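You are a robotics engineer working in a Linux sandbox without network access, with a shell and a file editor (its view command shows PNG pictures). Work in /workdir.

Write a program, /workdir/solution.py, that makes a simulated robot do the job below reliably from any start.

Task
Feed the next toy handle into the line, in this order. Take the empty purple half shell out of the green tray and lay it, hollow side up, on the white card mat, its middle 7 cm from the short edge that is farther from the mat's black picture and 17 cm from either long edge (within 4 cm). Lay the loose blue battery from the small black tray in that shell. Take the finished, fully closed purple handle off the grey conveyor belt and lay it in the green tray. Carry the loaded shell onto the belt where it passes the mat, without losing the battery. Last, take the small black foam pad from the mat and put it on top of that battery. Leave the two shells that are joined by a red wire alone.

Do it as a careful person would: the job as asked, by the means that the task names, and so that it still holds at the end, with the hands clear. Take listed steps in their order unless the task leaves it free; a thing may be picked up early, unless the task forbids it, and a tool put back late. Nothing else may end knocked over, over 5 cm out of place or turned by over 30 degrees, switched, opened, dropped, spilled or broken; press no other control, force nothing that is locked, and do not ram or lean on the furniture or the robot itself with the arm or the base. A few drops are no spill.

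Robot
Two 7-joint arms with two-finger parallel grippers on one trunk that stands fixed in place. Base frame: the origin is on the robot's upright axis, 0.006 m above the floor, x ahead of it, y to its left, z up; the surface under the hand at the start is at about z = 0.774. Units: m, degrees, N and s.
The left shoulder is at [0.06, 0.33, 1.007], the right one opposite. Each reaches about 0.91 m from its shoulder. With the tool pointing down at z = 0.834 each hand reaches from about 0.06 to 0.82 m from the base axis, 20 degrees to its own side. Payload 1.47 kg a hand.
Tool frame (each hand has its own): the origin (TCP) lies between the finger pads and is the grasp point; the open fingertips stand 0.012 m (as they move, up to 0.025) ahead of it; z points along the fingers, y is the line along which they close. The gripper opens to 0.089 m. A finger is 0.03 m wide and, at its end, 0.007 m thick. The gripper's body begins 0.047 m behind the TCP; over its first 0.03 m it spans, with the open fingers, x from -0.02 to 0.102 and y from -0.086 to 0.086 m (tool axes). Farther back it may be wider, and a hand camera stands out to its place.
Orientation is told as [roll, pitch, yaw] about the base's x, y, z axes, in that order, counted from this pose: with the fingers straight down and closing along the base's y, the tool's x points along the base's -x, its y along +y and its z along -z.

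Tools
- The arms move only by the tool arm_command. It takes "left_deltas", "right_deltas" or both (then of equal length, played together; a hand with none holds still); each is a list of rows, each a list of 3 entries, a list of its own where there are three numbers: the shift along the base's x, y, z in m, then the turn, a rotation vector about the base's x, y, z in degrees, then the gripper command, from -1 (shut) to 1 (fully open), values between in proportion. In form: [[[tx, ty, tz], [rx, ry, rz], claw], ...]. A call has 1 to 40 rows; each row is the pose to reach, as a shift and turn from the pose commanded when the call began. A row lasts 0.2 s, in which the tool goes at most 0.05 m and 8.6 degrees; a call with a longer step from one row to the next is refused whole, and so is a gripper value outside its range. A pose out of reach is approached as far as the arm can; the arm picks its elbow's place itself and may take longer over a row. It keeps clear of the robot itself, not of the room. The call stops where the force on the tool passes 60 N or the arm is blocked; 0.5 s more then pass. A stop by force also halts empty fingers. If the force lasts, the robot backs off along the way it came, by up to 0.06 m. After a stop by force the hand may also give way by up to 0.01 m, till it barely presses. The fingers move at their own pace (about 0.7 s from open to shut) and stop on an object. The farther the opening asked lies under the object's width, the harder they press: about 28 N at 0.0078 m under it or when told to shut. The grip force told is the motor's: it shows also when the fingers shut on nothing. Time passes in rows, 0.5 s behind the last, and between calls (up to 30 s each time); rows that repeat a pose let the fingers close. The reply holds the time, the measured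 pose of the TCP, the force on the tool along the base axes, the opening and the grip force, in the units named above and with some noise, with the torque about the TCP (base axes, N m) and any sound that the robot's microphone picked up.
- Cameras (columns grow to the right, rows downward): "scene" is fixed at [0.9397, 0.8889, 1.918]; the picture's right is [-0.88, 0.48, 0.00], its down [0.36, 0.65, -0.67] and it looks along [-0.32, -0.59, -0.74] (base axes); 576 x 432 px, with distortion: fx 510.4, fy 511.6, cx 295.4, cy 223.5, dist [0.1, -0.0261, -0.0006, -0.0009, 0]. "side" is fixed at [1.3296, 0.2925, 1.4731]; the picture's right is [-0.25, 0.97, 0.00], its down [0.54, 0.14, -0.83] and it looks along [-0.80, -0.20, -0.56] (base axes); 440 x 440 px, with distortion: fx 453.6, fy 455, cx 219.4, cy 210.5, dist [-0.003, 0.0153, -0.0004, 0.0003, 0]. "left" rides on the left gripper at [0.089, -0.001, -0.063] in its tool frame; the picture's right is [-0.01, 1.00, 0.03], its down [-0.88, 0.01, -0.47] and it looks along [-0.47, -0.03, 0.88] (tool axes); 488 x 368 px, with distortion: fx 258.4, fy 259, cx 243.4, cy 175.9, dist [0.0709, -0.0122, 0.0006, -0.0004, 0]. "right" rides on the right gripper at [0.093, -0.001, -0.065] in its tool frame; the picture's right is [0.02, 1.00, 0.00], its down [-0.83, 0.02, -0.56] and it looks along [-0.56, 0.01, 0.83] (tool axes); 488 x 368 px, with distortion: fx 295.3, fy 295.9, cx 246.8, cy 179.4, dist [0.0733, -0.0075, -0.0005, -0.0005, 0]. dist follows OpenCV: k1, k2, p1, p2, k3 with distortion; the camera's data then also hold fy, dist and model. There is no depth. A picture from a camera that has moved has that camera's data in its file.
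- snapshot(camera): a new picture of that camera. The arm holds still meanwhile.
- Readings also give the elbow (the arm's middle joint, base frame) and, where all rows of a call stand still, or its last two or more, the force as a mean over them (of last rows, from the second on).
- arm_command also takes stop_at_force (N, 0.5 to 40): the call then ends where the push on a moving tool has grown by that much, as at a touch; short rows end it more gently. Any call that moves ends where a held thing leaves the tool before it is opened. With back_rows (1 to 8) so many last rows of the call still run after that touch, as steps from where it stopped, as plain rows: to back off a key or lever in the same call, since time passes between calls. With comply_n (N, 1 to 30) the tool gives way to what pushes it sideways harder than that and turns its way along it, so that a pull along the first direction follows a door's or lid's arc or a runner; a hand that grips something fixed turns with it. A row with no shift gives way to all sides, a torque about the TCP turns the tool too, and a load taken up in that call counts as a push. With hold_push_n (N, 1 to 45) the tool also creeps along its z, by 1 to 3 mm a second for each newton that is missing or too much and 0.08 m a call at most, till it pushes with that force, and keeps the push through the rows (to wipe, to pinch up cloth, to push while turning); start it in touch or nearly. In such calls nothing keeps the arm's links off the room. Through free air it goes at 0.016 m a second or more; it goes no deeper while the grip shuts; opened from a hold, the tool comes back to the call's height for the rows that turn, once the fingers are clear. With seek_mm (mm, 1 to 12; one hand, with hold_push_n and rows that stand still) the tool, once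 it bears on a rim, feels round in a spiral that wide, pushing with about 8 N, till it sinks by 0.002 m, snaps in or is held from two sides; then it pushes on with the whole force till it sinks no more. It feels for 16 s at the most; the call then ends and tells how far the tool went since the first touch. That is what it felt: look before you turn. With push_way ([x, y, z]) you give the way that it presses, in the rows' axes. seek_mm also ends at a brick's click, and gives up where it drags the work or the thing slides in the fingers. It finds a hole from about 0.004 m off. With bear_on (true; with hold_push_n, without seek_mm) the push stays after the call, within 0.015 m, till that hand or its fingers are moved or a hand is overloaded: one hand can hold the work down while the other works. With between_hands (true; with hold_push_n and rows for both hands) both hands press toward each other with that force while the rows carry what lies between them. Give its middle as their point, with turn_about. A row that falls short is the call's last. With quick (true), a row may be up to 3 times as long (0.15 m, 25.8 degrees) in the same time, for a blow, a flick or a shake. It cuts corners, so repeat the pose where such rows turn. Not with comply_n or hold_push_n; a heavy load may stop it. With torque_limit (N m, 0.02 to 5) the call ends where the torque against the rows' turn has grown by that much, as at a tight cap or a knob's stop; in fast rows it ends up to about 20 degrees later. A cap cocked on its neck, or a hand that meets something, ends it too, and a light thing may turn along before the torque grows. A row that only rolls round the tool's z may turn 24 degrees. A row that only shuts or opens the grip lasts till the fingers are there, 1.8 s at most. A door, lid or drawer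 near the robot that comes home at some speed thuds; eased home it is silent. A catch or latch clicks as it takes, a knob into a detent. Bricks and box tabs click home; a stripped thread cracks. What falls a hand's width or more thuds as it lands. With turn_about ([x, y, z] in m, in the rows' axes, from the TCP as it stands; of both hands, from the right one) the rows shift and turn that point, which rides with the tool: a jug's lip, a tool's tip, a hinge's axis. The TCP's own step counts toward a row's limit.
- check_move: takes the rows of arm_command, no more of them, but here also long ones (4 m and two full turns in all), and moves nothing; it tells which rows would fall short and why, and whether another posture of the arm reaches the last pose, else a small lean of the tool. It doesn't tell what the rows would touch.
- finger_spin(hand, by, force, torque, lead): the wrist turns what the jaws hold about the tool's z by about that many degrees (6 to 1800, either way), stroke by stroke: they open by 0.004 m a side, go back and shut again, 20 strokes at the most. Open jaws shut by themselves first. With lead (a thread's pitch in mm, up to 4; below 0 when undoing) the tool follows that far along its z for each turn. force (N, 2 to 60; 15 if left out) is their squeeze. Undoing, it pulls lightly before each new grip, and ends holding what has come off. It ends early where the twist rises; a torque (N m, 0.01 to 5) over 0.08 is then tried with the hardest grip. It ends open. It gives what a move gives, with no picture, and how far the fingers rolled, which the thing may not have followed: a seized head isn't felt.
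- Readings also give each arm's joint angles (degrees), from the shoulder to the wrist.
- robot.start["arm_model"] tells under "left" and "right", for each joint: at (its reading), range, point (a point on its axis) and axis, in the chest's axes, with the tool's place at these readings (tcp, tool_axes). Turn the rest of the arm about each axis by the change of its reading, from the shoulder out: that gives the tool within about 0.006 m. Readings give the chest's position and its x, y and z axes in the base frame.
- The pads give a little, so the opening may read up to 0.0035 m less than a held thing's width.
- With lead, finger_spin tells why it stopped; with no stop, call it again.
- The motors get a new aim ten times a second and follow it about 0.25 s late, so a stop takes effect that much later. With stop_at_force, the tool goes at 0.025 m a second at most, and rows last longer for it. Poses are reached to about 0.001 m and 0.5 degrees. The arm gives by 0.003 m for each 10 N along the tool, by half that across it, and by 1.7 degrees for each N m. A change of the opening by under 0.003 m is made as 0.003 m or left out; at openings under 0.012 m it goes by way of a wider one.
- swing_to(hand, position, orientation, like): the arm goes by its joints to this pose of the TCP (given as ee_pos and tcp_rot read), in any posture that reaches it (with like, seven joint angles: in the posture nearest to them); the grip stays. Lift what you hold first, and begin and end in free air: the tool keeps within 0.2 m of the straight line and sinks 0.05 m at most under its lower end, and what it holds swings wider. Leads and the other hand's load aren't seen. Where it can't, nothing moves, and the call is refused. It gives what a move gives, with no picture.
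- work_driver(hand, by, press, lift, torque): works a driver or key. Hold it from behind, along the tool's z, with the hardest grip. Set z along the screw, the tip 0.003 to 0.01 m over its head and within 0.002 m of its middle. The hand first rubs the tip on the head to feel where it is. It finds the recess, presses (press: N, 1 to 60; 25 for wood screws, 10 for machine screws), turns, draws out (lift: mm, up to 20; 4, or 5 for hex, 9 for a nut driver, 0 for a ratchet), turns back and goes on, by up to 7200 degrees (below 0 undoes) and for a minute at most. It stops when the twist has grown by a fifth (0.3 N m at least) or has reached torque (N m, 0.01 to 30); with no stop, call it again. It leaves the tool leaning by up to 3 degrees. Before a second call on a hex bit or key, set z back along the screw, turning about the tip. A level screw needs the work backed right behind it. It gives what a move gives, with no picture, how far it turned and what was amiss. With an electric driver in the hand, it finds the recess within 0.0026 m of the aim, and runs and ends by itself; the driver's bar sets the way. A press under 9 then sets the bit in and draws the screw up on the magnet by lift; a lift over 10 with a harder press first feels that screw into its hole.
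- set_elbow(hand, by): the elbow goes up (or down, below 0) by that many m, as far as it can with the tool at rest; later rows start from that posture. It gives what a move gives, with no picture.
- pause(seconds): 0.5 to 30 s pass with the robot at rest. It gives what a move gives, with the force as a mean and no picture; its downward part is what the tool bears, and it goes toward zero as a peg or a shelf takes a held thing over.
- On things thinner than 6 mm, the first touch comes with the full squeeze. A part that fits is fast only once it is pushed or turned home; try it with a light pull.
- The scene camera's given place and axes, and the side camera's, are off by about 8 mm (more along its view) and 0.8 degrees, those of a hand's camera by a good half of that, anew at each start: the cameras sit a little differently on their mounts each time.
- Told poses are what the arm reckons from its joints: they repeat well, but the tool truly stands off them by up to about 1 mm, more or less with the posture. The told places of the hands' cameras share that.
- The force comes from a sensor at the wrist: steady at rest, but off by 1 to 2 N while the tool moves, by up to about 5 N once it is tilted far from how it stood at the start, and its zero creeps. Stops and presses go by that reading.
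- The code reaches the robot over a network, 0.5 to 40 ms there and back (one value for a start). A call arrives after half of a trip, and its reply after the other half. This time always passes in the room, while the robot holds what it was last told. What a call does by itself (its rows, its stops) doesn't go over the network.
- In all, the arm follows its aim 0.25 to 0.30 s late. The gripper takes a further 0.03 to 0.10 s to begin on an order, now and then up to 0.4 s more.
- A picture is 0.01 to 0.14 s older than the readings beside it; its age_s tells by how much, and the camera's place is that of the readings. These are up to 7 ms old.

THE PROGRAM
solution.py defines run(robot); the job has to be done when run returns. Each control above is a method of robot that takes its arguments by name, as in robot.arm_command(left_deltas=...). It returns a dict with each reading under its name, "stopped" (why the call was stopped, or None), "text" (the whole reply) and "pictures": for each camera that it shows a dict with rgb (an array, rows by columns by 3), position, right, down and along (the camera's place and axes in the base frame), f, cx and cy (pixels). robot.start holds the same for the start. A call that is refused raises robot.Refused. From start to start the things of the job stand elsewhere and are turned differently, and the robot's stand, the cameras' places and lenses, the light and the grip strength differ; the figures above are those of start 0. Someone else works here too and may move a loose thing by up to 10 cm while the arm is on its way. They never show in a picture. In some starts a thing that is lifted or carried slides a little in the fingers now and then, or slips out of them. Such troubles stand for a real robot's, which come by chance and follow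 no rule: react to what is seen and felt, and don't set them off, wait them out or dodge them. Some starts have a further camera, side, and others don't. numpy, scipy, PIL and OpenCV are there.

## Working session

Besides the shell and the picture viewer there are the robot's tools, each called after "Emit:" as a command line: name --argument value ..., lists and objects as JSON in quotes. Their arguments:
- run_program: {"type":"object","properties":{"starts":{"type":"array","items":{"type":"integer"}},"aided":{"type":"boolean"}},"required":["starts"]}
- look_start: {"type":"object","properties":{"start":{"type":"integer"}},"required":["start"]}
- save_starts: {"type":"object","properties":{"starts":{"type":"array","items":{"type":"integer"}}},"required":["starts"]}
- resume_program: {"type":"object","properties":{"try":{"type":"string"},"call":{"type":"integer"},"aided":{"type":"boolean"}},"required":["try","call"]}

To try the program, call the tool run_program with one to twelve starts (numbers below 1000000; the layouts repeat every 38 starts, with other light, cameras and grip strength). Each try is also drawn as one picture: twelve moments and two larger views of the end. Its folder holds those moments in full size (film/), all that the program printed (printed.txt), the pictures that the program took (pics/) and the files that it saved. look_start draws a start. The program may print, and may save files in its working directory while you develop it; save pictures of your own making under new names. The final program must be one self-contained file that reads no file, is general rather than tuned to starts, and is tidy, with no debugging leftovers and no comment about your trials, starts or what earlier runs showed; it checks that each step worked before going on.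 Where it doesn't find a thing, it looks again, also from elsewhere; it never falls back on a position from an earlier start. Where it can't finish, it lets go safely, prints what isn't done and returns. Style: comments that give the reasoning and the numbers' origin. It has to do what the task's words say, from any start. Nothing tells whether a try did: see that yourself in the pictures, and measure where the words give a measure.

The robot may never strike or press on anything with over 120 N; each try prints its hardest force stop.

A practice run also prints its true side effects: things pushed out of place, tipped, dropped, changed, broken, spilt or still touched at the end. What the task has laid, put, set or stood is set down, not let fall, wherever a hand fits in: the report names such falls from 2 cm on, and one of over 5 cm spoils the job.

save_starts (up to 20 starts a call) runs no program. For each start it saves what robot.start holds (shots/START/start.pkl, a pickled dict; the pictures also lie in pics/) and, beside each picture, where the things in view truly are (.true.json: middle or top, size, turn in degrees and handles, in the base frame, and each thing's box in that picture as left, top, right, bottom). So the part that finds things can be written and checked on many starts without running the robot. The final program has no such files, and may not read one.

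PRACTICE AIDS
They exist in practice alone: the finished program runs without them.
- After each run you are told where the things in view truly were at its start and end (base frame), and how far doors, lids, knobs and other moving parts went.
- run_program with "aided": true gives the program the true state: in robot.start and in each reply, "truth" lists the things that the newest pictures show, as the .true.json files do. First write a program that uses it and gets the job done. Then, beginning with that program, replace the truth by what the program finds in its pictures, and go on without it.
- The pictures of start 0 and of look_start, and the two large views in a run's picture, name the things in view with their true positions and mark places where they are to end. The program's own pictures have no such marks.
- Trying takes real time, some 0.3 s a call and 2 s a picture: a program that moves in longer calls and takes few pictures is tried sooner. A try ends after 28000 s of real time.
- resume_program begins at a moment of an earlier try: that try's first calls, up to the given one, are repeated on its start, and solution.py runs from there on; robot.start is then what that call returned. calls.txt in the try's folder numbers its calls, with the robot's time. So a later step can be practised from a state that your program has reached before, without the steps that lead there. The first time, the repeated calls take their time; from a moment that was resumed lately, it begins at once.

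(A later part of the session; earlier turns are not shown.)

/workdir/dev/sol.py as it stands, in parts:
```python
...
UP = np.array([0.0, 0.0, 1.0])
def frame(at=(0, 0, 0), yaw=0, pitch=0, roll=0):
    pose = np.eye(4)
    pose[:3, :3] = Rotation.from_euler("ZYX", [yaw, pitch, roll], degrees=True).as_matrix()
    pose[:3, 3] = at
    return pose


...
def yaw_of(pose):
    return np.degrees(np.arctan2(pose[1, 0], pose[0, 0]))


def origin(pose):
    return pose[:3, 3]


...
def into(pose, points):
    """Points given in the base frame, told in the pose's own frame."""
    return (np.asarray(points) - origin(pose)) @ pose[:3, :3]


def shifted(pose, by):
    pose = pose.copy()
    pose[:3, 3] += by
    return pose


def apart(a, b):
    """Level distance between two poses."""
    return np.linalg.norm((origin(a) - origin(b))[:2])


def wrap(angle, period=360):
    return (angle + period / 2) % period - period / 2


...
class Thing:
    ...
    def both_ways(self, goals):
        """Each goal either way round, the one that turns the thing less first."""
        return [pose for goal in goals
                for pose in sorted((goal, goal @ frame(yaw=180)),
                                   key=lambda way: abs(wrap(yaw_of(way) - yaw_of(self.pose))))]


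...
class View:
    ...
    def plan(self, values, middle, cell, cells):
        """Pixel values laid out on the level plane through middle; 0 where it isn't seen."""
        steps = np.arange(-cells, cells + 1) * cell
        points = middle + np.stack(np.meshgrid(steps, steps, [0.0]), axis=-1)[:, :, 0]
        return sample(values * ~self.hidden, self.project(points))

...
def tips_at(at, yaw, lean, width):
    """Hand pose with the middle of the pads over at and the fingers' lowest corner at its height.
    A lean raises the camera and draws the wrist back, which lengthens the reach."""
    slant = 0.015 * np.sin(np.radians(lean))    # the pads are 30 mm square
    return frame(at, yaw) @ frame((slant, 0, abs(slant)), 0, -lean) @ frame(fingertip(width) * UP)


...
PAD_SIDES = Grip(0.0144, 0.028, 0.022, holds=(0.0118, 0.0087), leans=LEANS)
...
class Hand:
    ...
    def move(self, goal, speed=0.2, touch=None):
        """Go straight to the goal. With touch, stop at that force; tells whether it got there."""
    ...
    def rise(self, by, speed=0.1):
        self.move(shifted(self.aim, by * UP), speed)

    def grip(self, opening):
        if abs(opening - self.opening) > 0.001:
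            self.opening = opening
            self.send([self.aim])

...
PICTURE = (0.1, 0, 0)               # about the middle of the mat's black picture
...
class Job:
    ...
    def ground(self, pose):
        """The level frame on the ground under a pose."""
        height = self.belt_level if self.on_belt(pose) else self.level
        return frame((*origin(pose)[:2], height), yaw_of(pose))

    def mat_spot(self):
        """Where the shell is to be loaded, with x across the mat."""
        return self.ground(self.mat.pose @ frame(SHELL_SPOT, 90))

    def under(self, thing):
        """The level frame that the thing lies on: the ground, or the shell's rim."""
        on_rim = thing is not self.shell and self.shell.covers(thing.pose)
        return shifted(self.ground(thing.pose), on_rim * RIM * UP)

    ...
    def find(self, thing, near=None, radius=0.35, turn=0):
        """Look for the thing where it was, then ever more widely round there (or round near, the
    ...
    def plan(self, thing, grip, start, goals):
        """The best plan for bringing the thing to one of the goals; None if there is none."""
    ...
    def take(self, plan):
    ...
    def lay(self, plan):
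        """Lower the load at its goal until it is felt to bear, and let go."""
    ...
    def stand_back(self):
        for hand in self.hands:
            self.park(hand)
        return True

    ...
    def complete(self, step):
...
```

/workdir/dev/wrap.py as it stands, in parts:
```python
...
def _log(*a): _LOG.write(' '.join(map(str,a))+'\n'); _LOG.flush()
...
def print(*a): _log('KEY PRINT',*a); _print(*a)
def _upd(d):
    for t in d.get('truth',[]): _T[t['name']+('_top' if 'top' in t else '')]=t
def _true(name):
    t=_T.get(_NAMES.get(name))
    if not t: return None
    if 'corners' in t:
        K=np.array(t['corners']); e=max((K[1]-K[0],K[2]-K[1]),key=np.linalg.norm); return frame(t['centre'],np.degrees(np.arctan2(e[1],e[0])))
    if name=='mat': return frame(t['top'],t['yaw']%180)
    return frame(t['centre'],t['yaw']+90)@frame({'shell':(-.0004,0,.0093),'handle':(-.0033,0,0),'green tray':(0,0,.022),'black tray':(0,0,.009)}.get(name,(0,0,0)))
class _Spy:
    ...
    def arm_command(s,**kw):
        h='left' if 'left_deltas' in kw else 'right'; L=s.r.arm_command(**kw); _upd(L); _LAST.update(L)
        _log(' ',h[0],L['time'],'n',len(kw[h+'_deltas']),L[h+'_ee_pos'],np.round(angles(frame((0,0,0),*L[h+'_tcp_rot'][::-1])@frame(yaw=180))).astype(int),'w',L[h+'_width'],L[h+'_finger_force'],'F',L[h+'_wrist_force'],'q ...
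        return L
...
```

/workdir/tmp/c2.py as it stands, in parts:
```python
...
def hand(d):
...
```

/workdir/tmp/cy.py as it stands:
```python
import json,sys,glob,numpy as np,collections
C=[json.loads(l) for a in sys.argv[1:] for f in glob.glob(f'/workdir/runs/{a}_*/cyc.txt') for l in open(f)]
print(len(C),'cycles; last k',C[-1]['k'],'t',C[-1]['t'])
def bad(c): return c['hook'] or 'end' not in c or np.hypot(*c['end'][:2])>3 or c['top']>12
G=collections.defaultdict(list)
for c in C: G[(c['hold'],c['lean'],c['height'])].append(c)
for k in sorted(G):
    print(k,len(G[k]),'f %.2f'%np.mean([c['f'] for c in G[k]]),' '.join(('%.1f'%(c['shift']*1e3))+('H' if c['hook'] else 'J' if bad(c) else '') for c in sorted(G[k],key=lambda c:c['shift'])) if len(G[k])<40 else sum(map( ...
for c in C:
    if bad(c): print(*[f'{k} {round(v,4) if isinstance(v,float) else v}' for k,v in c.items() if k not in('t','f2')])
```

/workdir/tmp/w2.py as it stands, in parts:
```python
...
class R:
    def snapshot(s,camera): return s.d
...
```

```bash
cd /workdir && python3 - <<'E'
import re,glob
for f in sorted(glob.glob('runs/0[23]*/log.txt')+glob.glob('runs/040*/log.txt')):
    R=[]
    for l in open(f):
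        m=re.match(r'\s+[lr] ([\d.]+) n (\d+) .* w ([\d.]+) ([\d.]+) F',l)
        if m: R.append([float(x) for x in m.groups()])
    for k in range(1,len(R)-4):
        a,b=R[k-1],R[k]
        if .026<a[2]<.03 and .004<b[2]<.0135 and b[3]<6:
            print(f[5:8]+f[14:-8],'%.1f'%(b[0]-a[0]),*['%.1f/%.1f'%(r[2]*1e3,r[3]) for r in R[k-1:k+4]],end=' | ' )
            print()
E
```

```text
0283808 1.1 27.5/0.1 9.9/1.0 9.9/0.8 9.9/0.7 24.0/0.1 | 
0283808 1.2 27.5/0.0 10.9/0.2 10.9/0.5 10.9/0.0 23.7/0.0 | 
0283808 1.2 27.5/0.1 9.9/0.1 9.9/1.4 9.9/0.1 24.0/0.0 | 
0283808 1.2 27.5/0.1 10.4/0.9 10.4/0.6 10.4/0.5 23.7/0.0 | 
0283808 1.1 27.5/0.1 9.9/0.5 9.9/0.7 9.9/0.6 24.0/0.0 | 
0283808 1.4 27.5/0.0 9.9/0.7 9.9/0.8 9.9/0.3 24.0/0.0 | 
0283808 1.2 28.5/0.1 10.4/1.1 10.4/0.8 10.4/0.3 23.7/0.1 | 
0283808 1.1 27.5/0.1 10.9/0.5 10.9/0.4 10.9/0.6 23.7/0.0 | 
0283808 1.2 28.5/0.1 10.4/0.2 10.4/0.0 10.4/0.4 23.7/0.1 | 
0283808 1.2 28.0/0.0 9.9/1.0 9.9/1.3 9.9/1.1 24.0/0.1 | 
0283808 1.1 28.0/0.2 9.9/0.8 9.9/0.9 9.9/1.3 24.0/0.0 | 
0283808 1.6 28.0/0.1 9.9/0.8 9.9/1.4 9.9/0.7 24.0/0.0 | 
0283808 1.2 27.5/0.0 9.6/1.1 9.6/0.3 9.6/0.3 23.7/0.1 | 
0283808 1.1 28.5/0.1 9.1/0.9 9.1/0.6 9.1/0.9 24.0/0.0 | 
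0283808 1.4 28.0/0.1 9.9/0.6 9.9/0.7 9.9/0.2 24.0/0.0 | 
0283808 1.2 27.5/0.1 7.7/0.9 7.7/0.6 7.7/1.3 24.3/0.1 | 
0283808 1.1 28.5/0.1 7.2/0.7 7.2/1.1 7.2/1.2 24.3/0.1 | 
0283808 1.9 28.0/0.0 6.7/1.5 6.7/1.2 6.7/1.6 23.7/0.1 | 
0283808 2.0 27.5/0.0 7.7/1.6 7.7/2.0 7.7/1.9 23.7/0.0 | 
0283808 1.1 27.5/0.1 7.7/1.7 7.7/1.5 7.7/1.8 23.7/0.0 | 
0283808 1.7 28.0/0.0 8.0/0.9 7.7/2.1 7.7/2.0 23.7/0.0 | 
0283808 1.2 28.5/0.1 7.7/2.4 7.7/2.0 7.7/2.3 23.7/0.1 | 
0293813 1.4 28.1/0.0 12.4/1.2 12.4/1.4 12.4/0.6 12.4/1.1 | 
0293814 1.2 27.9/0.2 12.4/1.5 9.2/1.6 9.2/1.6 9.2/2.0 | 
0293816 1.2 27.6/0.1 11.9/0.9 11.9/1.1 11.9/1.1 11.9/1.3 | 
0293817 1.2 28.5/0.0 12.0/1.5 12.0/1.2 12.0/1.1 12.0/1.3 | 
0293818 1.2 28.4/0.1 12.1/0.9 12.1/1.8 12.1/1.3 12.1/0.9 | 
0293819 1.2 27.5/0.2 11.9/0.7 11.9/0.8 11.9/0.6 11.9/0.6 | 
0323812 1.1 27.7/0.0 12.2/0.8 12.2/1.7 12.2/1.0 12.2/1.4 | 
0323815 1.2 27.5/0.0 12.1/1.1 12.1/1.0 12.1/1.2 12.1/1.1 | 
0323821 1.2 27.9/0.1 12.3/1.0 12.3/1.0 12.3/1.5 12.3/1.0 | 
0323822 1.2 27.9/0.0 12.2/1.6 12.2/1.2 12.2/1.1 12.2/1.1 | 
0323823 1.2 28.1/0.2 12.5/1.4 12.5/0.6 12.5/1.0 12.5/1.0 | 
0323825 1.2 27.5/0.0 12.2/1.3 12.2/1.5 12.2/0.8 12.2/1.0 | 
0323826 1.1 28.3/0.0 12.0/1.3 12.0/1.4 12.0/1.2 12.0/1.5 | 
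0323827 1.1 27.7/0.1 12.3/1.0 12.3/1.4 12.3/0.7 12.3/1.2 | 
0333820 1.1 27.9/0.1 12.4/1.2 12.4/1.5 12.4/1.4 12.4/1.1 | 
0333824 1.2 27.6/0.1 12.1/1.5 12.1/1.1 12.1/0.7 12.1/1.4 | 
0343829 1.1 28.4/0.0 11.9/1.7 11.9/1.3 20.0/0.0 11.9/0.0 | 
0343829 1.1 27.5/0.0 11.9/1.2 11.9/0.3 11.9/1.4 11.9/0.9 | 
0343830 1.2 27.6/0.0 12.5/1.0 12.5/0.6 12.0/0.5 20.4/0.2 | 
0343830 1.1 27.6/0.1 12.5/1.1 12.5/1.3 12.5/0.8 12.5/1.2 | 
0343831 1.1 28.4/0.0 12.0/1.0 12.0/1.4 20.0/0.1 12.0/0.0 | 
0343831 1.2 28.4/0.1 12.0/1.6 12.0/1.4 12.0/0.7 12.0/0.8 | 
0353832 5.8 27.9/0.1 11.9/0.5 11.9/0.3 11.9/0.7 11.9/0.4 | 
0353833 1.2 27.8/0.1 12.6/1.9 12.6/0.6 12.6/2.1 12.6/0.9 | 
0353834 1.1 27.5/0.1 12.1/1.5 12.1/1.0 12.1/1.5 20.0/0.0 | 
0353834 1.1 28.4/0.0 12.1/1.2 12.1/0.6 12.1/1.0 12.1/1.7 | 
0353835 1.2 27.5/0.1 12.5/1.7 11.9/1.1 11.9/0.9 20.0/0.1 | 
0353835 1.1 27.5/0.0 11.9/0.9 11.9/0.5 11.9/1.5 11.9/1.0 | 
0363836 1.1 27.6/0.1 12.4/1.4 12.0/1.6 12.0/1.4 12.0/2.0 | 
0363836 1.2 28.0/0.0 12.0/1.3 12.0/0.6 12.0/0.3 12.0/0.9 | 
0363837 1.1 27.6/0.0 12.4/1.5 12.4/1.3 12.4/0.8 12.4/1.1 | 
0377600 1.2 27.6/0.1 12.3/1.6 12.3/1.4 12.3/1.3 12.3/1.1 | 
0377602 1.6 28.1/0.0 12.5/1.0 12.5/1.3 12.5/1.4 12.5/1.5 | 
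0377602 1.2 27.7/0.1 12.5/1.2 12.1/1.3 12.1/0.9 12.1/1.1 | 
0377622 1.1 27.6/0.0 12.4/1.6 12.1/1.9 12.1/0.9 12.1/1.5 | 
0377624 1.2 28.3/0.0 12.0/1.6 11.6/1.1 11.6/1.4 11.6/0.9 | 
0377626 1.1 27.6/0.1 12.5/1.5 12.5/0.8 12.5/1.6 12.5/1.0 | 
0377628 1.3 28.0/0.1 11.2/1.4 11.2/1.0 11.2/2.1 11.2/1.3 | 
0377629 1.2 28.2/0.0 12.5/1.3 12.5/1.6 12.5/1.7 12.5/1.0 | 
0377630 1.2 27.5/0.1 12.4/1.2 12.4/1.0 12.4/1.4 12.4/0.9 | 
0377631 1.2 27.6/0.0 12.4/0.8 12.4/1.6 12.4/1.3 12.4/1.7 | 
0377632 1.1 28.1/0.1 12.1/0.5 12.1/0.2 12.1/0.6 12.1/0.5 | 
0377635 1.2 27.6/0.0 12.5/1.4 12.0/1.4 12.0/1.4 12.0/1.0 | 
0377637 1.1 27.5/0.1 12.1/1.3 12.1/1.2 12.1/0.7 12.1/1.1 | 
0407602 1.1 27.7/0.0 12.1/1.7 12.1/1.0 12.1/1.0 12.1/1.4 | 
0407602 1.9 28.1/0.0 12.1/1.0 12.1/0.4 12.1/0.4 12.1/0.5 | 
0407602 1.4 28.1/0.0 12.5/1.4 12.5/1.1 12.5/0.7 12.5/0.9 | 
0407602 1.1 27.7/0.0 11.7/0.6 11.7/0.8 11.7/1.0 11.7/0.9 | 
0407602 1.4 27.7/0.0 12.1/0.9 12.1/0.7 12.1/0.8 12.1/0.3 | 
0407602 1.1 28.1/0.0 12.5/0.5 12.5/0.6 12.5/1.3 12.5/0.6 | 
0407602 1.2 28.5/0.2 10.9/1.9 10.9/1.5 10.9/0.9 10.9/1.4 | 
0407602 1.4 27.7/0.0 8.2/2.7 8.2/2.3 8.2/3.1 8.2/2.0 | 
0407602 1.2 28.1/0.0 11.3/1.3 11.3/0.9 11.3/1.0 11.3/0.9 | 
0407602 1.2 28.1/0.1 10.9/1.1 10.9/1.3 10.9/1.6 10.9/1.6 | 
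0407602 1.1 27.7/0.0 12.1/0.7 12.1/0.7 12.1/0.4 12.1/0.5 | 
0407602 1.2 28.1/0.0 12.5/0.6 12.1/0.7 12.1/0.9 12.1/0.1 | 
0407602 1.1 28.1/0.0 10.9/1.0 10.9/1.1 10.9/1.5 10.9/1.2 | 
0407602 1.2 27.7/0.0 11.3/1.8 11.3/1.1 11.3/1.2 11.3/1.0 | 
0407602 1.4 28.1/0.1 10.9/1.7 10.9/1.6 10.9/2.0 10.9/1.6 | 
0407602 1.1 27.7/0.1 10.9/1.2 10.9/0.6 10.9/0.9 10.9/0.4 | 
0407602 1.4 28.1/0.1 10.5/1.5 10.5/1.4 10.5/1.1 10.5/1.3 | 
0407602 1.1 27.7/0.0 12.1/1.5 12.1/1.1 12.1/1.3 12.1/0.5 | 
0407602 1.4 28.1/0.0 7.4/1.8 7.4/2.3 7.4/1.9 7.4/1.8 | 
```

```bash
cd /workdir && cat > solution.py <<'E'
def run(robot):
    out=open('g.txt','w'); T=[0]
    def g(w,n=2,dz=0):
        r=robot.arm_command(left_deltas=[[[0,0,dz],[0,0,0],2*w/89-1]]*n); s='%.1f(%.1f)'%(r['left_width']*1e3,r['time']-T[0]); T[0]=r['time']; return s
    for base in (20,13,11):
        for d in (.3,.6,1,1.4,2,2.6):
            print(base,-d,*[(g(28),g(base)+'>'+g(base-d))[1] for _ in range(3)],file=out,flush=True)
    for a,b,n in ((28,10.5,2),(28,10.5,1),(28,11.8,2),(28,11.8,1),(28,12.2,2),(18,11.8,2),(18,12.2,2)):
        print(a,b,n,*[(g(a),g(b,n))[1] for _ in range(16)],file=out,flush=True)
E
```

```text
(no output)
```

Emit:
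run_program --starts '[7602]' --aided true

```text
start 7602: the program ran to its end; ended at 440 s after 386 calls; force stops 0; side effects: none; picture: runs/042_start7602/film.png
truly, at the start (base frame, m): spare back shell middle [0.422, -0.211, 0.795], turned -87.0 degrees; card mat top [0.382, 0.271, 0.787], turned -86.0 degrees; spare battery middle [0.409, -0.038, 0.794], turned -117.0 degrees; finished handle number eleven middle [0.723, 0.138, 0.801], turned -46.0 degrees; shell tray top [0.411, -0.271, 0.787], turned -87.0 degrees; conveyor belt top [0.709, 0.237, 0.784], turned -88.0 degrees; foam pad middle [0.422, 0.365, 0.792]; toy handle number one power button middle [0.412, 0.199, 0.81], slid to -0.0 (shut 0.0, open 0.001); toy handle number one mode button middle [0.397, 0.197, 0.809], slid to -0.0 (shut 0.0, open 0.001); toy handle number one plus button middle [0.384, 0.195, 0.808], slid to -0.0 (shut 0.0, open 0.001); toy handle number one minus button middle [0.37, 0.194, 0.808], slid to -0.0 (shut 0.0, open 0.001); front shell middle [0.39, 0.196, 0.798], turned -83.0 degrees; battery middle [0.403, 0.243, 0.798], turned -79.0 degrees; battery lead middle [0.365, 0.216, 0.797]; toy handle number one middle [0.391, 0.24, 0.794], turned -79.0 degrees; wire tool rest middle [0.449, -0.123, 0.812], turned -83.0 degrees
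truly, at the end (base frame, m): spare back shell middle [0.422, -0.211, 0.795], turned -87.0 degrees; card mat top [0.382, 0.271, 0.787], turned -86.0 degrees; spare battery middle [0.409, -0.038, 0.794], turned -117.0 degrees; finished handle number eleven middle [0.723, 0.138, 0.801], turned -46.0 degrees; shell tray top [0.411, -0.271, 0.787], turned -87.0 degrees; conveyor belt top [0.709, 0.237, 0.784], turned -88.0 degrees; foam pad middle [0.422, 0.365, 0.792]; toy handle number one power button middle [0.412, 0.199, 0.81], slid to -0.0 (shut 0.0, open 0.001); toy handle number one mode button middle [0.397, 0.197, 0.809], slid to -0.0 (shut 0.0, open 0.001); toy handle number one plus button middle [0.384, 0.195, 0.808], slid to -0.0 (shut 0.0, open 0.001); toy handle number one minus button middle [0.37, 0.194, 0.808], slid to -0.0 (shut 0.0, open 0.001); front shell middle [0.39, 0.196, 0.798], turned -83.0 degrees; battery middle [0.403, 0.243, 0.798], turned -79.0 degrees; battery lead middle [0.365, 0.216, 0.797]; toy handle number one middle [0.391, 0.24, 0.794], turned -79.0 degrees; wire tool rest middle [0.449, -0.123, 0.812], turned -83.0 degrees
truly, parts that move: toy handle number one power button slides from 0 (shut) to 1 (open) mm: -0 at the start, -0 to -0 on the way, -0 at the end; toy handle number one mode button slides from 0 (shut) to 1 (open) mm: -0 at the start, -0 to -0 on the way, -0 at the end; toy handle number one plus button slides from 0 (shut) to 1 (open) mm: -0 at the start, -0 to -0 on the way, -0 at the end; toy handle number one minus button slides from 0 (shut) to 1 (open) mm: -0 at the start, -0 to -0 on the way, -0 at the end
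```

```bash
cd /workdir; cat runs/042*/g.txt; dev/mk
```

```text
20 -0.3 19.9(1.1)>19.9(1.0) 19.9(1.2)>19.9(1.0) 19.9(1.2)>19.9(0.9)
20 -0.6 19.9(1.1)>19.9(1.0) 19.9(1.2)>19.9(1.0) 19.9(1.2)>19.9(0.9)
20 -1 19.9(1.1)>19.9(1.0) 19.9(1.2)>19.9(1.0) 19.9(1.2)>19.9(0.9)
20 -1.4 19.9(1.1)>19.9(1.0) 19.9(1.2)>19.9(1.0) 19.9(1.6)>19.9(0.9)
20 -2 19.9(1.1)>16.8(1.0) 19.9(1.2)>16.8(1.0) 19.5(1.2)>16.8(0.9)
20 -2.6 19.5(1.1)>16.8(1.0) 19.5(1.2)>16.8(1.0) 19.5(1.2)>16.8(0.9)
13 -0.3 12.9(1.1)>12.9(1.0) 12.9(1.1)>12.9(1.0) 12.9(1.6)>12.9(0.9)
13 -0.6 12.9(1.1)>12.9(1.0) 12.9(1.2)>12.9(1.0) 12.9(1.2)>12.9(0.9)
13 -1 12.9(1.1)>12.9(1.0) 12.9(1.2)>12.9(1.0) 12.9(1.2)>12.9(0.9)
13 -1.4 12.9(1.1)>12.9(1.0) 12.9(1.1)>12.9(1.0) 12.9(1.2)>12.9(0.9)
13 -2 12.9(1.1)>11.3(1.5) 13.3(1.2)>10.5(1.5) 12.5(1.2)>11.3(1.5)
13 -2.6 13.3(1.2)>10.5(0.9) 13.3(1.1)>10.5(1.0) 13.3(1.1)>10.5(1.0)
11 -0.3 11.3(1.2)>11.3(0.9) 11.3(1.4)>11.3(0.9) 11.3(1.1)>11.3(1.0)
11 -0.6 11.3(1.2)>10.5(1.5) 11.7(1.2)>10.5(1.5) 10.5(1.1)>10.5(1.0)
11 -1 10.5(1.2)>10.5(0.9) 10.5(1.4)>10.5(0.9) 10.5(1.1)>10.5(1.0)
11 -1.4 10.5(1.2)>10.5(0.9) 10.5(1.2)>10.5(0.9) 10.5(1.1)>10.5(1.0)
11 -2 10.5(1.2)>9.4(1.5) 11.3(1.2)>8.6(1.5) 11.7(1.5)>9.4(1.5)
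11 -2.6 11.3(1.1)>8.6(1.5) 11.3(1.2)>8.6(1.5) 11.3(1.4)>8.6(1.3)
28 10.5 2 10.5(1.1) 10.5(1.2) 10.5(1.2) 10.5(1.2) 10.5(1.2) 10.5(1.2) 10.5(1.1) 10.5(1.1) 10.5(1.1) 10.5(1.1) 10.5(1.2) 10.5(1.2) 10.5(1.4) 10.5(1.2) 10.5(1.2) 10.5(1.1)
28 10.5 1 10.5(0.9) 10.5(0.9) 10.5(0.9) 10.5(1.0) 10.5(1.2) 10.5(1.0) 10.5(1.0) 10.5(1.0) 10.5(0.9) 10.5(1.1) 10.5(0.9) 10.5(0.9) 10.5(1.0) 10.5(1.2) 10.5(1.0) 10.5(1.0)
28 11.8 2 11.7(1.2) 11.7(1.1) 11.7(1.1) 11.7(1.1) 11.7(1.1) 11.7(1.2) 11.7(1.2) 11.7(1.2) 11.7(1.2) 11.7(1.1) 11.7(1.1) 11.7(1.1) 11.7(1.1) 11.7(1.1) 11.7(1.2) 11.7(1.2)
28 11.8 1 11.7(1.0) 11.7(1.0) 11.7(0.9) 11.7(0.9) 11.7(0.9) 11.7(0.9) 11.7(1.2) 11.7(1.0) 11.7(1.0) 11.7(1.0) 11.7(1.0) 11.7(0.9) 11.7(0.9) 11.7(0.9) 11.7(1.0) 11.7(1.0)
28 12.2 2 12.5(1.2) 12.5(1.2) 12.5(1.2) 12.5(1.2) 12.5(1.1) 12.5(1.1) 12.5(1.1) 12.5(1.2) 12.5(1.2) 12.5(1.4) 12.5(1.2) 12.5(1.2) 12.5(1.1) 12.5(1.1) 12.5(1.1) 12.5(1.1)
18 11.8 2 11.7(1.0) 11.7(1.2) 11.7(1.2) 11.7(1.2) 11.7(1.2) 11.7(1.2) 11.7(1.1) 11.7(1.1) 11.7(1.1) 11.7(1.2) 11.7(1.2) 11.7(1.2) 11.7(1.2) 11.7(1.2) 11.7(1.2) 11.7(1.1)
18 12.2 2 12.5(1.1) 12.5(0.9) 12.5(1.2) 12.5(1.2) 12.5(1.2) 12.5(1.2) 12.5(1.2) 12.5(1.1) 12.5(1.1) 12.5(1.1) 12.5(0.9) 12.5(1.0) 12.5(1.2) 12.5(1.2) 12.5(1.2) 12.5(1.2)
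1282 dev/sol.py
```

```bash
cd /workdir && cat > dev/x5.py <<'E'
import json
def _pick(rng):
    return dict(shift=rng.uniform(-.005,.005),height=rng.choice([.0012,.0027,.0027,.0027,.004]),lean=0,hold=.0118)
def _run(robot):
    j=Job(robot); _J[0]=j; j.complete(j.survey); M=j.mat.pose
    j.find(j.pad,M@frame(PICTURE),.25); home=j.mat_spot()
    p=j.plan(j.pad,PAD_SIDES,j.under(j.pad),j.pad.both_ways([home])); j.take(p); j.lay(p); hand=p.hand; home=p.goal@frame(yaw=yaw_of(p.held))
    rng=np.random.default_rng(int(j.level*1e7)); out=open('cyc.txt','w')
    def true():
        d=robot.r.snapshot(camera=hand.name); t=[t for t in d['truth'] if t['name']=='foam pad']
        if not t: return None,0,0
        _upd(d); t=t[0]; y=yaw_of(_true('pad')); K=np.array(t['corners'])
        return frame(t['centre'],yaw_of(home)+wrap(y-yaw_of(home),180)),t['top_z']-j.level,np.ptp(into(hand.pose,K)[:,1])
    P,top,wd=true(); t0=time.time()
    for k in range(120):
        if P is None or apart(P,home)>.05 or time.time()-t0>1500: break
        if top>.0125:
            g=j.ground(P)@tips_at((0,0,.008),0,0,.01); hand.rise(.02); hand.grip(.03); hand.move(shifted(g,.02*UP)); hand.move(g,.05); hand.grip(.0087); hand.rise(.02)
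            g=home@frame((0,0,.016),0,0,42)@tips_at((0,0,0),0,0,.01); hand.move(shifted(g,.01*UP)); hand.move(g,.025,4); hand.grip(.05); hand.rise(.03); hand.move(shifted(home,.05*UP)); P,top,wd=true(); _log('KEY topple',top); continue
        c={a:float(b) for a,b in _pick(rng).items()}
        g=j.ground(P)@tips_at((c['shift'],0,c['height']),0,c['lean'],.0144); hand.opening=.028
        if origin(hand.pose)[2]>origin(g)[2]+.008: hand.move(shifted(g,.015*UP))
        hand.move(g); hand.grip(c['hold']); c['w'],c['f']=hand.width,hand.squeeze; Q=j.ground(P)
        hand.grip(.022); P,top,wd=true(); c['hook']=bool(wd>.0185); c['wd']=float(wd)
        if c['hook']: hand.grip(.055); P,top,wd=true()
        if P is not None: c['end']=np.round(into(Q,origin(P))*1e3,1).tolist()
        c['top']=round(float(top)*1e3,1); c['t']=round(time.time()-t0); c['k']=k; out.write(json.dumps(c)+'\n'); out.flush()
    j.stand_back()
def _judge(s): pass
E
dev/mk wrap x5
```

```text
1282 dev/sol.py
```

Emit:
run_program --starts '[7602,7622,7626,7629]' --aided true

```text
start 7602: the program ran to its end; ended at 496 s after 479 calls; force stops 0; side effects: none; picture: runs/043_start7602/film.png
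truly, at the start (base frame, m): spare back shell middle [0.422, -0.211, 0.795], turned -87.0 degrees; card mat top [0.382, 0.271, 0.787], turned -86.0 degrees; spare battery middle [0.409, -0.038, 0.794], turned -117.0 degrees; finished handle number eleven middle [0.723, 0.138, 0.801], turned -46.0 degrees; shell tray top [0.411, -0.271, 0.787], turned -87.0 degrees; conveyor belt top [0.709, 0.237, 0.784], turned -88.0 degrees; foam pad middle [0.422, 0.365, 0.792]; toy handle number one power button middle [0.412, 0.199, 0.81], slid to -0.0 (shut 0.0, open 0.001); toy handle number one mode button middle [0.397, 0.197, 0.809], slid to -0.0 (shut 0.0, open 0.001); toy handle number one plus button middle [0.384, 0.195, 0.808], slid to -0.0 (shut 0.0, open 0.001); toy handle number one minus button middle [0.37, 0.194, 0.808], slid to -0.0 (shut 0.0, open 0.001); front shell middle [0.39, 0.196, 0.798], turned -83.0 degrees; battery middle [0.403, 0.243, 0.798], turned -79.0 degrees; battery lead middle [0.365, 0.216, 0.797]; toy handle number one middle [0.391, 0.24, 0.794], turned -79.0 degrees; wire tool rest middle [0.449, -0.123, 0.812], turned -83.0 degrees
truly, at the end (base frame, m): spare back shell middle [0.422, -0.211, 0.795], turned -87.0 degrees; card mat top [0.382, 0.271, 0.787], turned -86.0 degrees; spare battery middle [0.409, -0.038, 0.794], turned -117.0 degrees; finished handle number eleven middle [0.723, 0.138, 0.801], turned -46.0 degrees; shell tray top [0.411, -0.271, 0.787], turned -87.0 degrees; conveyor belt top [0.709, 0.237, 0.784], turned -88.0 degrees; foam pad middle [0.385, 0.093, 0.792]; crumpled wad of tape middle [0.243, 0.537, 0.838], turned -16.0 degrees; main switch middle [0.443, -0.623, 0.858], turned to 45.0 degrees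 (shut -45.0, open 45.0); direction switch middle [0.441, -0.573, 0.858], turned to -30.0 degrees (shut -30.0, open 30.0); round parts dish middle [0.368, 0.785, 0.843], turned -88.0 degrees; foam tray middle [0.376, 0.663, 0.811], turned -85.0 degrees; speed dial middle [0.439, -0.524, 0.858], turned to 0.0 degrees (shut -90.0, open 90.0); stop button middle [0.437, -0.469, 0.853], slid to -0.0 (shut 0.0, open 0.004); reset button middle [0.489, -0.502, 0.853], slid to -0.0 (shut 0.0, open 0.004); start button middle [0.436, -0.429, 0.853], slid to -0.0 (shut 0.0, open 0.004)
truly, parts that move: toy handle number one power button slides from 0 (shut) to 1 (open) mm: -0 at the start, -0 to -0 on the way, -0 at the end; toy handle number one mode button slides from 0 (shut) to 1 (open) mm: -0 at the start, -0 to -0 on the way, -0 at the end; toy handle number one plus button slides from 0 (shut) to 1 (open) mm: -0 at the start, -0 to -0 on the way, -0 at the end; toy handle number one minus button slides from 0 (shut) to 1 (open) mm: -0 at the start, -0 to -0 on the way, -0 at the end; start button slides from 0 (shut) to 4 (open) mm: -0 at the start, -0 to -0 on the way, -0 at the end; stop button slides from 0 (shut) to 4 (open) mm: -0 at the start, -0 to -0 on the way, -0 at the end; reset button slides from 0 (shut) to 4 (open) mm: -0 at the start, -0 to -0 on the way, -0 at the end; speed dial turns from -90 (shut) to 90 (open) degrees: 0 at the start, 0 to 0 on the way, 0 at the end

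start 7622: the program ran to its end; ended at 483 s after 520 calls; force stops 0; side effects: none; picture: runs/043_start7622/film.png
truly, at the start (base frame, m): spare back shell middle [0.342, -0.359, 0.789], turned 172.0 degrees; card mat top [0.394, 0.249, 0.781], turned -87.0 degrees; spare battery middle [0.414, -0.045, 0.789], turned -95.0 degrees; finished handle number eleven middle [0.754, 0.113, 0.796], turned -75.0 degrees; shell tray top [0.286, -0.337, 0.782], turned 172.0 degrees; conveyor belt top [0.721, 0.211, 0.779], turned -89.0 degrees; foam pad middle [0.436, 0.343, 0.787]; toy handle number one power button middle [0.423, 0.177, 0.804], slid to -0.0 (shut 0.0, open 0.001); toy handle number one mode button middle [0.408, 0.176, 0.804], slid to -0.0 (shut 0.0, open 0.001); toy handle number one plus button middle [0.394, 0.174, 0.803], slid to -0.0 (shut 0.0, open 0.001); toy handle number one minus button middle [0.381, 0.173, 0.802], slid to -0.0 (shut 0.0, open 0.001); front shell middle [0.401, 0.175, 0.793], turned -84.0 degrees; battery lead middle [0.377, 0.195, 0.791]; battery middle [0.414, 0.221, 0.793], turned -80.0 degrees; toy handle number one middle [0.403, 0.219, 0.789], turned -80.0 degrees; small parts tray middle [0.434, -0.06, 0.789], turned -87.0 degrees
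truly, at the end (base frame, m): spare back shell middle [0.342, -0.359, 0.789], turned 172.0 degrees; card mat top [0.394, 0.249, 0.781], turned -87.0 degrees; spare battery middle [0.414, -0.045, 0.789], turned -95.0 degrees; finished handle number eleven middle [0.754, 0.113, 0.796], turned -75.0 degrees; shell tray top [0.286, -0.337, 0.782], turned 172.0 degrees; conveyor belt top [0.721, 0.211, 0.779], turned -89.0 degrees; foam pad middle [0.403, 0.038, 0.787]; crumpled wad of tape middle [0.259, 0.518, 0.833], turned -17.0 degrees; main switch middle [0.441, -0.646, 0.853], turned to 45.0 degrees (shut -45.0, open 45.0); direction switch middle [0.44, -0.596, 0.853], turned to -30.0 degrees (shut -30.0, open 30.0); round parts dish middle [0.388, 0.764, 0.838], turned -89.0 degrees; speed dial middle [0.439, -0.546, 0.853], turned to 0.0 degrees (shut -90.0, open 90.0); foam tray middle [0.394, 0.642, 0.805], turned -86.0 degrees; emergency stop knob middle [0.492, -0.639, 0.863], slid to 0.0 (shut 0.0, open 0.008); stop button middle [0.438, -0.491, 0.847], slid to -0.0 (shut 0.0, open 0.004); flat strip of tape middle [0.262, 0.49, 0.782], turned -104.0 degrees
truly, parts that move: toy handle number one power button slides from 0 (shut) to 1 (open) mm: -0 at the start, -0 to -0 on the way, -0 at the end; toy handle number one mode button slides from 0 (shut) to 1 (open) mm: -0 at the start, -0 to -0 on the way, -0 at the end; toy handle number one plus button slides from 0 (shut) to 1 (open) mm: -0 at the start, -0 to -0 on the way, -0 at the end; toy handle number one minus button slides from 0 (shut) to 1 (open) mm: -0 at the start, -0 to -0 on the way, -0 at the end; start button slides from 0 (shut) to 4 (open) mm: -0 at the start, -0 to -0 on the way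, -0 at the end; stop button slides from 0 (shut) to 4 (open) mm: -0 at the start, -0 to -0 on the way, -0 at the end; reset button slides from 0 (shut) to 4 (open) mm: -0 at the start, -0 to -0 on the way, -0 at the end; main switch turns from -45 (shut) to 45 (open) degrees: 45 at the start, 45 to 45 on the way, 45 at the end

start 7626: the program ran to its end; ended at 457 s after 478 calls; force stops 0; side effects: none; picture: runs/043_start7626/film.png
truly, at the start (base frame, m): spare back shell middle [0.246, -0.314, 0.782], turned -14.0 degrees; card mat top [0.46, 0.245, 0.774], turned -94.0 degrees; spare battery middle [0.426, -0.058, 0.781], turned 91.0 degrees; finished handle number eleven middle [0.807, 0.067, 0.788], turned -75.0 degrees; shell tray top [0.299, -0.342, 0.774], turned -14.0 degrees; conveyor belt top [0.78, 0.168, 0.771], turned -96.0 degrees; foam pad middle [0.513, 0.334, 0.779]; toy handle number one plus button middle [0.451, 0.171, 0.795], slid to -0.0 (shut 0.0, open 0.001); toy handle number one minus button middle [0.438, 0.171, 0.795], slid to -0.0 (shut 0.0, open 0.001); toy handle number one mode button middle [0.465, 0.17, 0.796], slid to -0.0 (shut 0.0, open 0.001); toy handle number one power button middle [0.48, 0.17, 0.797], slid to -0.0 (shut 0.0, open 0.001); front shell middle [0.458, 0.17, 0.785], turned -91.0 degrees; battery lead middle [0.436, 0.193, 0.784]; battery middle [0.477, 0.215, 0.785], turned -87.0 degrees; toy handle number one middle [0.465, 0.214, 0.781], turned -87.0 degrees; wire tool rest middle [0.463, -0.156, 0.799], turned -95.0 degrees
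truly, at the end (base frame, m): spare back shell middle [0.246, -0.314, 0.782], turned -14.0 degrees; card mat top [0.46, 0.242, 0.774], turned -94.0 degrees; spare battery middle [0.426, -0.058, 0.781], turned 91.0 degrees; finished handle number eleven middle [0.807, 0.067, 0.788], turned -75.0 degrees; shell tray top [0.299, -0.342, 0.774], turned -14.0 degrees; conveyor belt top [0.78, 0.168, 0.771], turned -96.0 degrees; foam pad middle [0.475, 0.073, 0.779]; main switch middle [0.401, -0.649, 0.845], turned to 45.0 degrees (shut -45.0, open 45.0); direction switch middle [0.406, -0.599, 0.845], turned to -30.0 degrees (shut -30.0, open 30.0); speed dial middle [0.411, -0.549, 0.845], turned to 0.0 degrees (shut -90.0, open 90.0); crumpled wad of tape middle [0.358, 0.528, 0.825], turned -24.0 degrees; stop button middle [0.416, -0.495, 0.84], slid to -0.0 (shut 0.0, open 0.004); reset button middle [0.463, -0.534, 0.84], slid to -0.0 (shut 0.0, open 0.004); start button middle [0.42, -0.455, 0.84], slid to -0.0 (shut 0.0, open 0.004); flat strip of tape middle [0.356, 0.497, 0.774], turned -110.0 degrees; round parts dish middle [0.515, 0.757, 0.83], turned -96.0 degrees
truly, parts that move: toy handle number one plus button slides from 0 (shut) to 1 (open) mm: -0 at the start, -0 to -0 on the way, -0 at the end; toy handle number one minus button slides from 0 (shut) to 1 (open) mm: -0 at the start, -0 to -0 on the way, -0 at the end; toy handle number one mode button slides from 0 (shut) to 1 (open) mm: -0 at the start, -0 to -0 on the way, -0 at the end; toy handle number one power button slides from 0 (shut) to 1 (open) mm: -0 at the start, -0 to -0 on the way, -0 at the end; start button slides from 0 (shut) to 4 (open) mm: -0 at the start, -0 to -0 on the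 way, -0 at the end; stop button slides from 0 (shut) to 4 (open) mm: -0 at the start, -0 to -0 on the way, -0 at the end; main switch turns from -45 (shut) to 45 (open) degrees: 45 at the start, 45 to 45 on the way, 45 at the end; direction switch turns from -30 (shut) to 30 (open) degrees: -30 at the start, -30 to -30 on the way, -30 at the end

start 7629: the program ran to its end; ended at 485 s after 455 calls; force stops 0; side effects: none; picture: runs/043_start7629/film.png
truly, at the start (base frame, m): spare back shell middle [0.466, -0.231, 0.791], turned -77.0 degrees; card mat top [0.386, 0.265, 0.783], turned -86.0 degrees; spare battery middle [0.407, -0.039, 0.791], turned 108.0 degrees; finished handle number eleven middle [0.749, 0.143, 0.798], turned -48.0 degrees; shell tray top [0.465, -0.291, 0.784], turned -77.0 degrees; conveyor belt top [0.714, 0.234, 0.781], turned -88.0 degrees; foam pad middle [0.426, 0.36, 0.789]; wire tool rest middle [0.457, -0.133, 0.809], turned -77.0 degrees; toy handle number one minus button middle [0.375, 0.188, 0.805], slid to -0.0 (shut 0.0, open 0.001); toy handle number one plus button middle [0.388, 0.19, 0.805], slid to -0.0 (shut 0.0, open 0.001); toy handle number one mode button middle [0.401, 0.192, 0.806], slid to -0.0 (shut 0.0, open 0.001); toy handle number one power button middle [0.416, 0.194, 0.806], slid to -0.0 (shut 0.0, open 0.001); front shell middle [0.394, 0.191, 0.795], turned -83.0 degrees; battery lead middle [0.37, 0.211, 0.793]; small parts tray middle [0.422, -0.048, 0.791], turned -91.0 degrees; battery middle [0.407, 0.237, 0.795], turned -79.0 degrees
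truly, at the end (base frame, m): spare back shell middle [0.466, -0.231, 0.791], turned -77.0 degrees; card mat top [0.386, 0.265, 0.783], turned -86.0 degrees; spare battery middle [0.407, -0.039, 0.791], turned 108.0 degrees; finished handle number eleven middle [0.749, 0.143, 0.798], turned -48.0 degrees; shell tray top [0.465, -0.291, 0.784], turned -77.0 degrees; conveyor belt top [0.714, 0.234, 0.781], turned -88.0 degrees; foam pad middle [0.402, 0.08, 0.791]; crumpled wad of tape middle [0.246, 0.531, 0.835], turned -16.0 degrees; main switch middle [0.452, -0.628, 0.855], turned to 45.0 degrees (shut -45.0, open 45.0); round parts dish middle [0.369, 0.779, 0.84], turned -88.0 degrees; foam tray middle [0.378, 0.657, 0.807], turned -84.0 degrees; direction switch middle [0.45, -0.578, 0.855], turned to -30.0 degrees (shut -30.0, open 30.0); speed dial middle [0.448, -0.528, 0.855], turned to 0.0 degrees (shut -90.0, open 90.0); emergency stop knob middle [0.503, -0.621, 0.865], slid to 0.0 (shut 0.0, open 0.008); flat strip of tape middle [0.249, 0.503, 0.784], turned -103.0 degrees; stop button middle [0.445, -0.474, 0.849], slid to -0.0 (shut 0.0, open 0.004)
truly, parts that move: toy handle number one minus button slides from 0 (shut) to 1 (open) mm: -0 at the start, -0 to -0 on the way, -0 at the end; toy handle number one plus button slides from 0 (shut) to 1 (open) mm: -0 at the start, -0 to -0 on the way, -0 at the end; toy handle number one mode button slides from 0 (shut) to 1 (open) mm: -0 at the start, -0 to -0 on the way, -0 at the end; toy handle number one power button slides from 0 (shut) to 1 (open) mm: -0 at the start, -0 to -0 on the way, -0 at the end; start button slides from 0 (shut) to 4 (open) mm: -0 at the start, -0 to -0 on the way,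 -0 at the end; stop button slides from 0 (shut) to 4 (open) mm: -0 at the start, -0 to -0 on the way, -0 at the end; main switch turns from -45 (shut) to 45 (open) degrees: 45 at the start, 45 to 45 on the way, 45 at the end; direction switch turns from -30 (shut) to 30 (open) degrees: -30 at the start, -30 to -30 on the way, -30 at the end
```

```bash
cd /workdir; dev/mk; grep KEY runs/043*/log.txt | cut -c1-140 | head -20; wc -l runs/043*/cyc.txt; python3 tmp/cy.py 043 | cut -c1-300 | head -50
```

```text
1282 dev/sol.py
runs/043_start7602/log.txt:KEY STEP survey True t 68.7
runs/043_start7602/log.txt:KEY topple 0.014358639865002298
runs/043_start7602/log.txt:KEY topple 0.0153586398650023
runs/043_start7602/log.txt:KEY topple 0.0153586398650023
runs/043_start7602/log.txt:KEY topple 0.0153586398650023
runs/043_start7602/log.txt:  l 184.5 n 3 [0.3948, 0.086, 0.8401] [8 0 0] w 0.0097 0.0 F [0.0, 0.3, -0.1] q [  9   1  27 139  -1  40  45]  KE
runs/043_start7602/log.txt:KEY topple 0.011358639865002296
runs/043_start7622/log.txt:KEY STEP survey True t 64.6
runs/043_start7626/log.txt:KEY STEP survey True t 66.1
runs/043_start7626/log.txt:KEY topple 0.01130863986500208
runs/043_start7629/log.txt:KEY STEP survey True t 68.1
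runs/043_start7629/log.txt:KEY topple 0.0104086398650024
runs/043_start7629/log.txt:KEY topple 0.0104086398650024
runs/043_start7629/log.txt:KEY topple 0.014408639865002404
runs/043_start7629/log.txt:KEY topple 0.014408639865002404
runs/043_start7629/log.txt:KEY topple 0.014408639865002404
runs/043_start7629/log.txt:KEY topple 0.014408639865002404
runs/043_start7629/log.txt:KEY topple 0.014408639865002404
   87 runs/043_start7602/cyc.txt
  112 runs/043_start7622/cyc.txt
   98 runs/043_start7626/cyc.txt
   75 runs/043_start7629/cyc.txt
  372 total
372 cycles; last k 91 t 1504
(0.0118, 0.0, 0.0012) 67 f 1.59 13
(0.0118, 0.0, 0.0027) 236 f 1.40 4
(0.0118, 0.0, 0.004) 69 f 1.23 3
shift -0.001 height 0.0012 lean 0.0 hold 0.0118 w 0.0099 f 2.6 hook True wd 0.022 end [-0.0, -18.0, 5.3] top 10.3 k 15
shift 0.0048 height 0.0012 lean 0.0 hold 0.0118 w 0.0122 f 1.4 hook False wd 0.0155 end [0.1, -3.2, 5.4] top 11.4 k 31
shift 0.0048 height 0.0027 lean 0.0 hold 0.0118 w 0.0125 f 1.2 hook False wd 0.0178 end [-1.0, -2.8, 6.4] top 12.4 k 32
shift -0.0009 height 0.0027 lean 0.0 hold 0.0118 w 0.0125 f 1.2 hook False wd 0.0156 end [0.9, -0.4, 6.4] top 13.4 k 69
shift 0.0038 height 0.0027 lean 0.0 hold 0.0118 w 0.0122 f 1.1 hook False wd 0.0155 end [7.3, 0.3, 6.4] top 13.4 k 76
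shift -0.0042 height 0.0012 lean 0.0 hold 0.0118 w 0.0097 f 1.7 hook False wd 0.0139 end [0.4, 1.3, 6.3] top 12.3 k 22
shift 0.0012 height 0.0012 lean 0.0 hold 0.0118 w 0.0099 f 2.5 hook False wd 0.018 end [0.0, 0.0, 6.3] top 12.3 k 25
shift -0.0004 height 0.0012 lean 0.0 hold 0.0118 w 0.0108 f 2.0 hook True wd 0.021 end [-1.8, 4.8, 5.3] top 11.3 k 26
shift 0.0013 height 0.0012 lean 0.0 hold 0.0118 w 0.0125 f 1.5 hook False wd 0.0138 end [3.2, 0.0, 5.3] top 10.3 k 27
shift 0.0011 height 0.0012 lean 0.0 hold 0.0118 w 0.0104 f 2.3 hook False wd 0.0177 end [0.0, 0.0, 6.3] top 12.3 k 28
shift -0.003 height 0.0012 lean 0.0 hold 0.0118 w 0.0104 f 1.6 hook False wd 0.0142 end [1.0, -0.1, 6.3] top 12.3 k 57
shift -0.0034 height 0.004 lean 0.0 hold 0.0118 w 0.0099 f 1.7 hook True wd 0.0205 end [2.2, 1.8, 5.3] top 10.3 k 58
shift -0.0011 height 0.0012 lean 0.0 hold 0.0118 w 0.0104 f 1.9 hook False wd 0.0155 end [0.0, 0.0, 6.3] top 12.3 k 71
shift 0.0024 height 0.0027 lean 0.0 hold 0.0118 w 0.0112 f 2.0 hook False wd 0.0164 end [4.1, -0.1, 5.3] top 11.3 k 72
shift 0.0028 height 0.0012 lean 0.0 hold 0.0118 w 0.012 f 1.2 hook False wd 0.0169 end [-0.4, 3.1, 5.3] top 11.3 k 76
shift -0.004 height 0.004 lean 0.0 hold 0.0118 w 0.0097 f 2.0 hook False wd 0.014 end [-6.1, -0.3, 5.3] top 11.3 k 77
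shift 0.0019 height 0.0012 lean 0.0 hold 0.0118 w 0.0097 f 2.2 hook False wd 0.0173 end [6.3, 2.3, 5.3] top 11.3 k 93
shift 0.0013 height 0.0012 lean 0.0 hold 0.0118 w 0.0125 f 1.5 hook False wd 0.0142 end [-3.1, -0.7, 5.4] top 11.4 k 24
shift 0.0009 height 0.004 lean 0.0 hold 0.0118 w 0.0101 f 2.2 hook True wd 0.02 end [-2.0, 1.0, 5.4] top 11.4 k 60
shift 0.0016 height 0.0012 lean 0.0 hold 0.0118 w 0.0101 f 2.8 hook False wd 0.0155 end [-1.2, 0.7, 6.4] top 12.4 k 84
```

```bash
cd /workdir && python3 - <<'E'
import json,glob,numpy as np,collections
for f in sorted(glob.glob('runs/043*/cyc.txt')):
    C=[json.loads(l) for l in open(f)]
    for h in (.0012,.0027,.004):
        D=[c for c in C if c['height']==h]
        print(f[14:18],h,len(D),dict(sorted(collections.Counter(round(c['w']*1e3,1) for c in D).items())),'f %.2f'%np.mean([c['f'] for c in D]),'move %.1f'%np.mean([np.hypot(*c['end'][:2]) for c in D]))
    for a,b in zip(C,C[1:]):
        if b['k']>a['k']+1: print('   before topple',{k:(round(v,4) if isinstance(v,float) else v) for k,v in a.items()})
E
```

```text
7602 0.0012 10 {10.1: 2, 10.5: 2, 12.1: 4, 12.5: 2} f 1.86 move 0.8
7602 0.0027 59 {9.7: 4, 10.1: 3, 10.5: 6, 11.7: 5, 12.1: 15, 12.5: 22, 12.9: 4} f 1.37 move 0.3
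7602 0.004 18 {10.1: 4, 11.7: 3, 12.1: 5, 12.5: 6} f 1.27 move 0.3
7622 0.0012 18 {9.9: 3, 10.5: 1, 11.5: 2, 12.1: 7, 12.4: 5} f 1.53 move 1.4
7622 0.0027 76 {8.7: 1, 9.6: 4, 9.9: 7, 10.5: 3, 10.9: 1, 11.5: 5, 12.1: 25, 12.4: 27, 12.7: 3} f 1.41 move 0.2
7622 0.004 18 {9.3: 1, 9.9: 4, 10.5: 1, 11.2: 1, 11.5: 2, 12.1: 6, 12.4: 3} f 1.21 move 0.1
7626 0.0012 22 {9.7: 2, 9.9: 2, 10.4: 4, 10.8: 1, 11.6: 1, 12.0: 6, 12.5: 5, 12.7: 1} f 1.61 move 1.2
7626 0.0027 56 {8.8: 1, 9.7: 2, 9.9: 5, 10.4: 4, 10.8: 1, 11.2: 1, 11.6: 4, 12.0: 24, 12.5: 13, 12.7: 1} f 1.46 move 0.5
7626 0.004 20 {9.7: 3, 9.9: 2, 10.8: 1, 11.6: 2, 12.0: 4, 12.5: 8} f 1.29 move 0.9
7629 0.0012 17 {10.2: 3, 12.2: 6, 12.5: 8} f 1.46 move 0.2
7629 0.0027 45 {9.6: 1, 9.9: 5, 10.2: 2, 11.5: 5, 12.2: 14, 12.5: 17, 12.8: 1} f 1.37 move 0.6
7629 0.004 13 {11.5: 2, 12.2: 4, 12.5: 7} f 1.10 move 0.0
   before topple {'shift': -0.0009, 'height': 0.0027, 'lean': 0.0, 'hold': 0.0118, 'w': 0.0125, 'f': 1.2, 'hook': False, 'wd': 0.0156, 'end': [0.9, -0.4, 6.4], 'top': 13.4, 't': 1091, 'k': 69}
```

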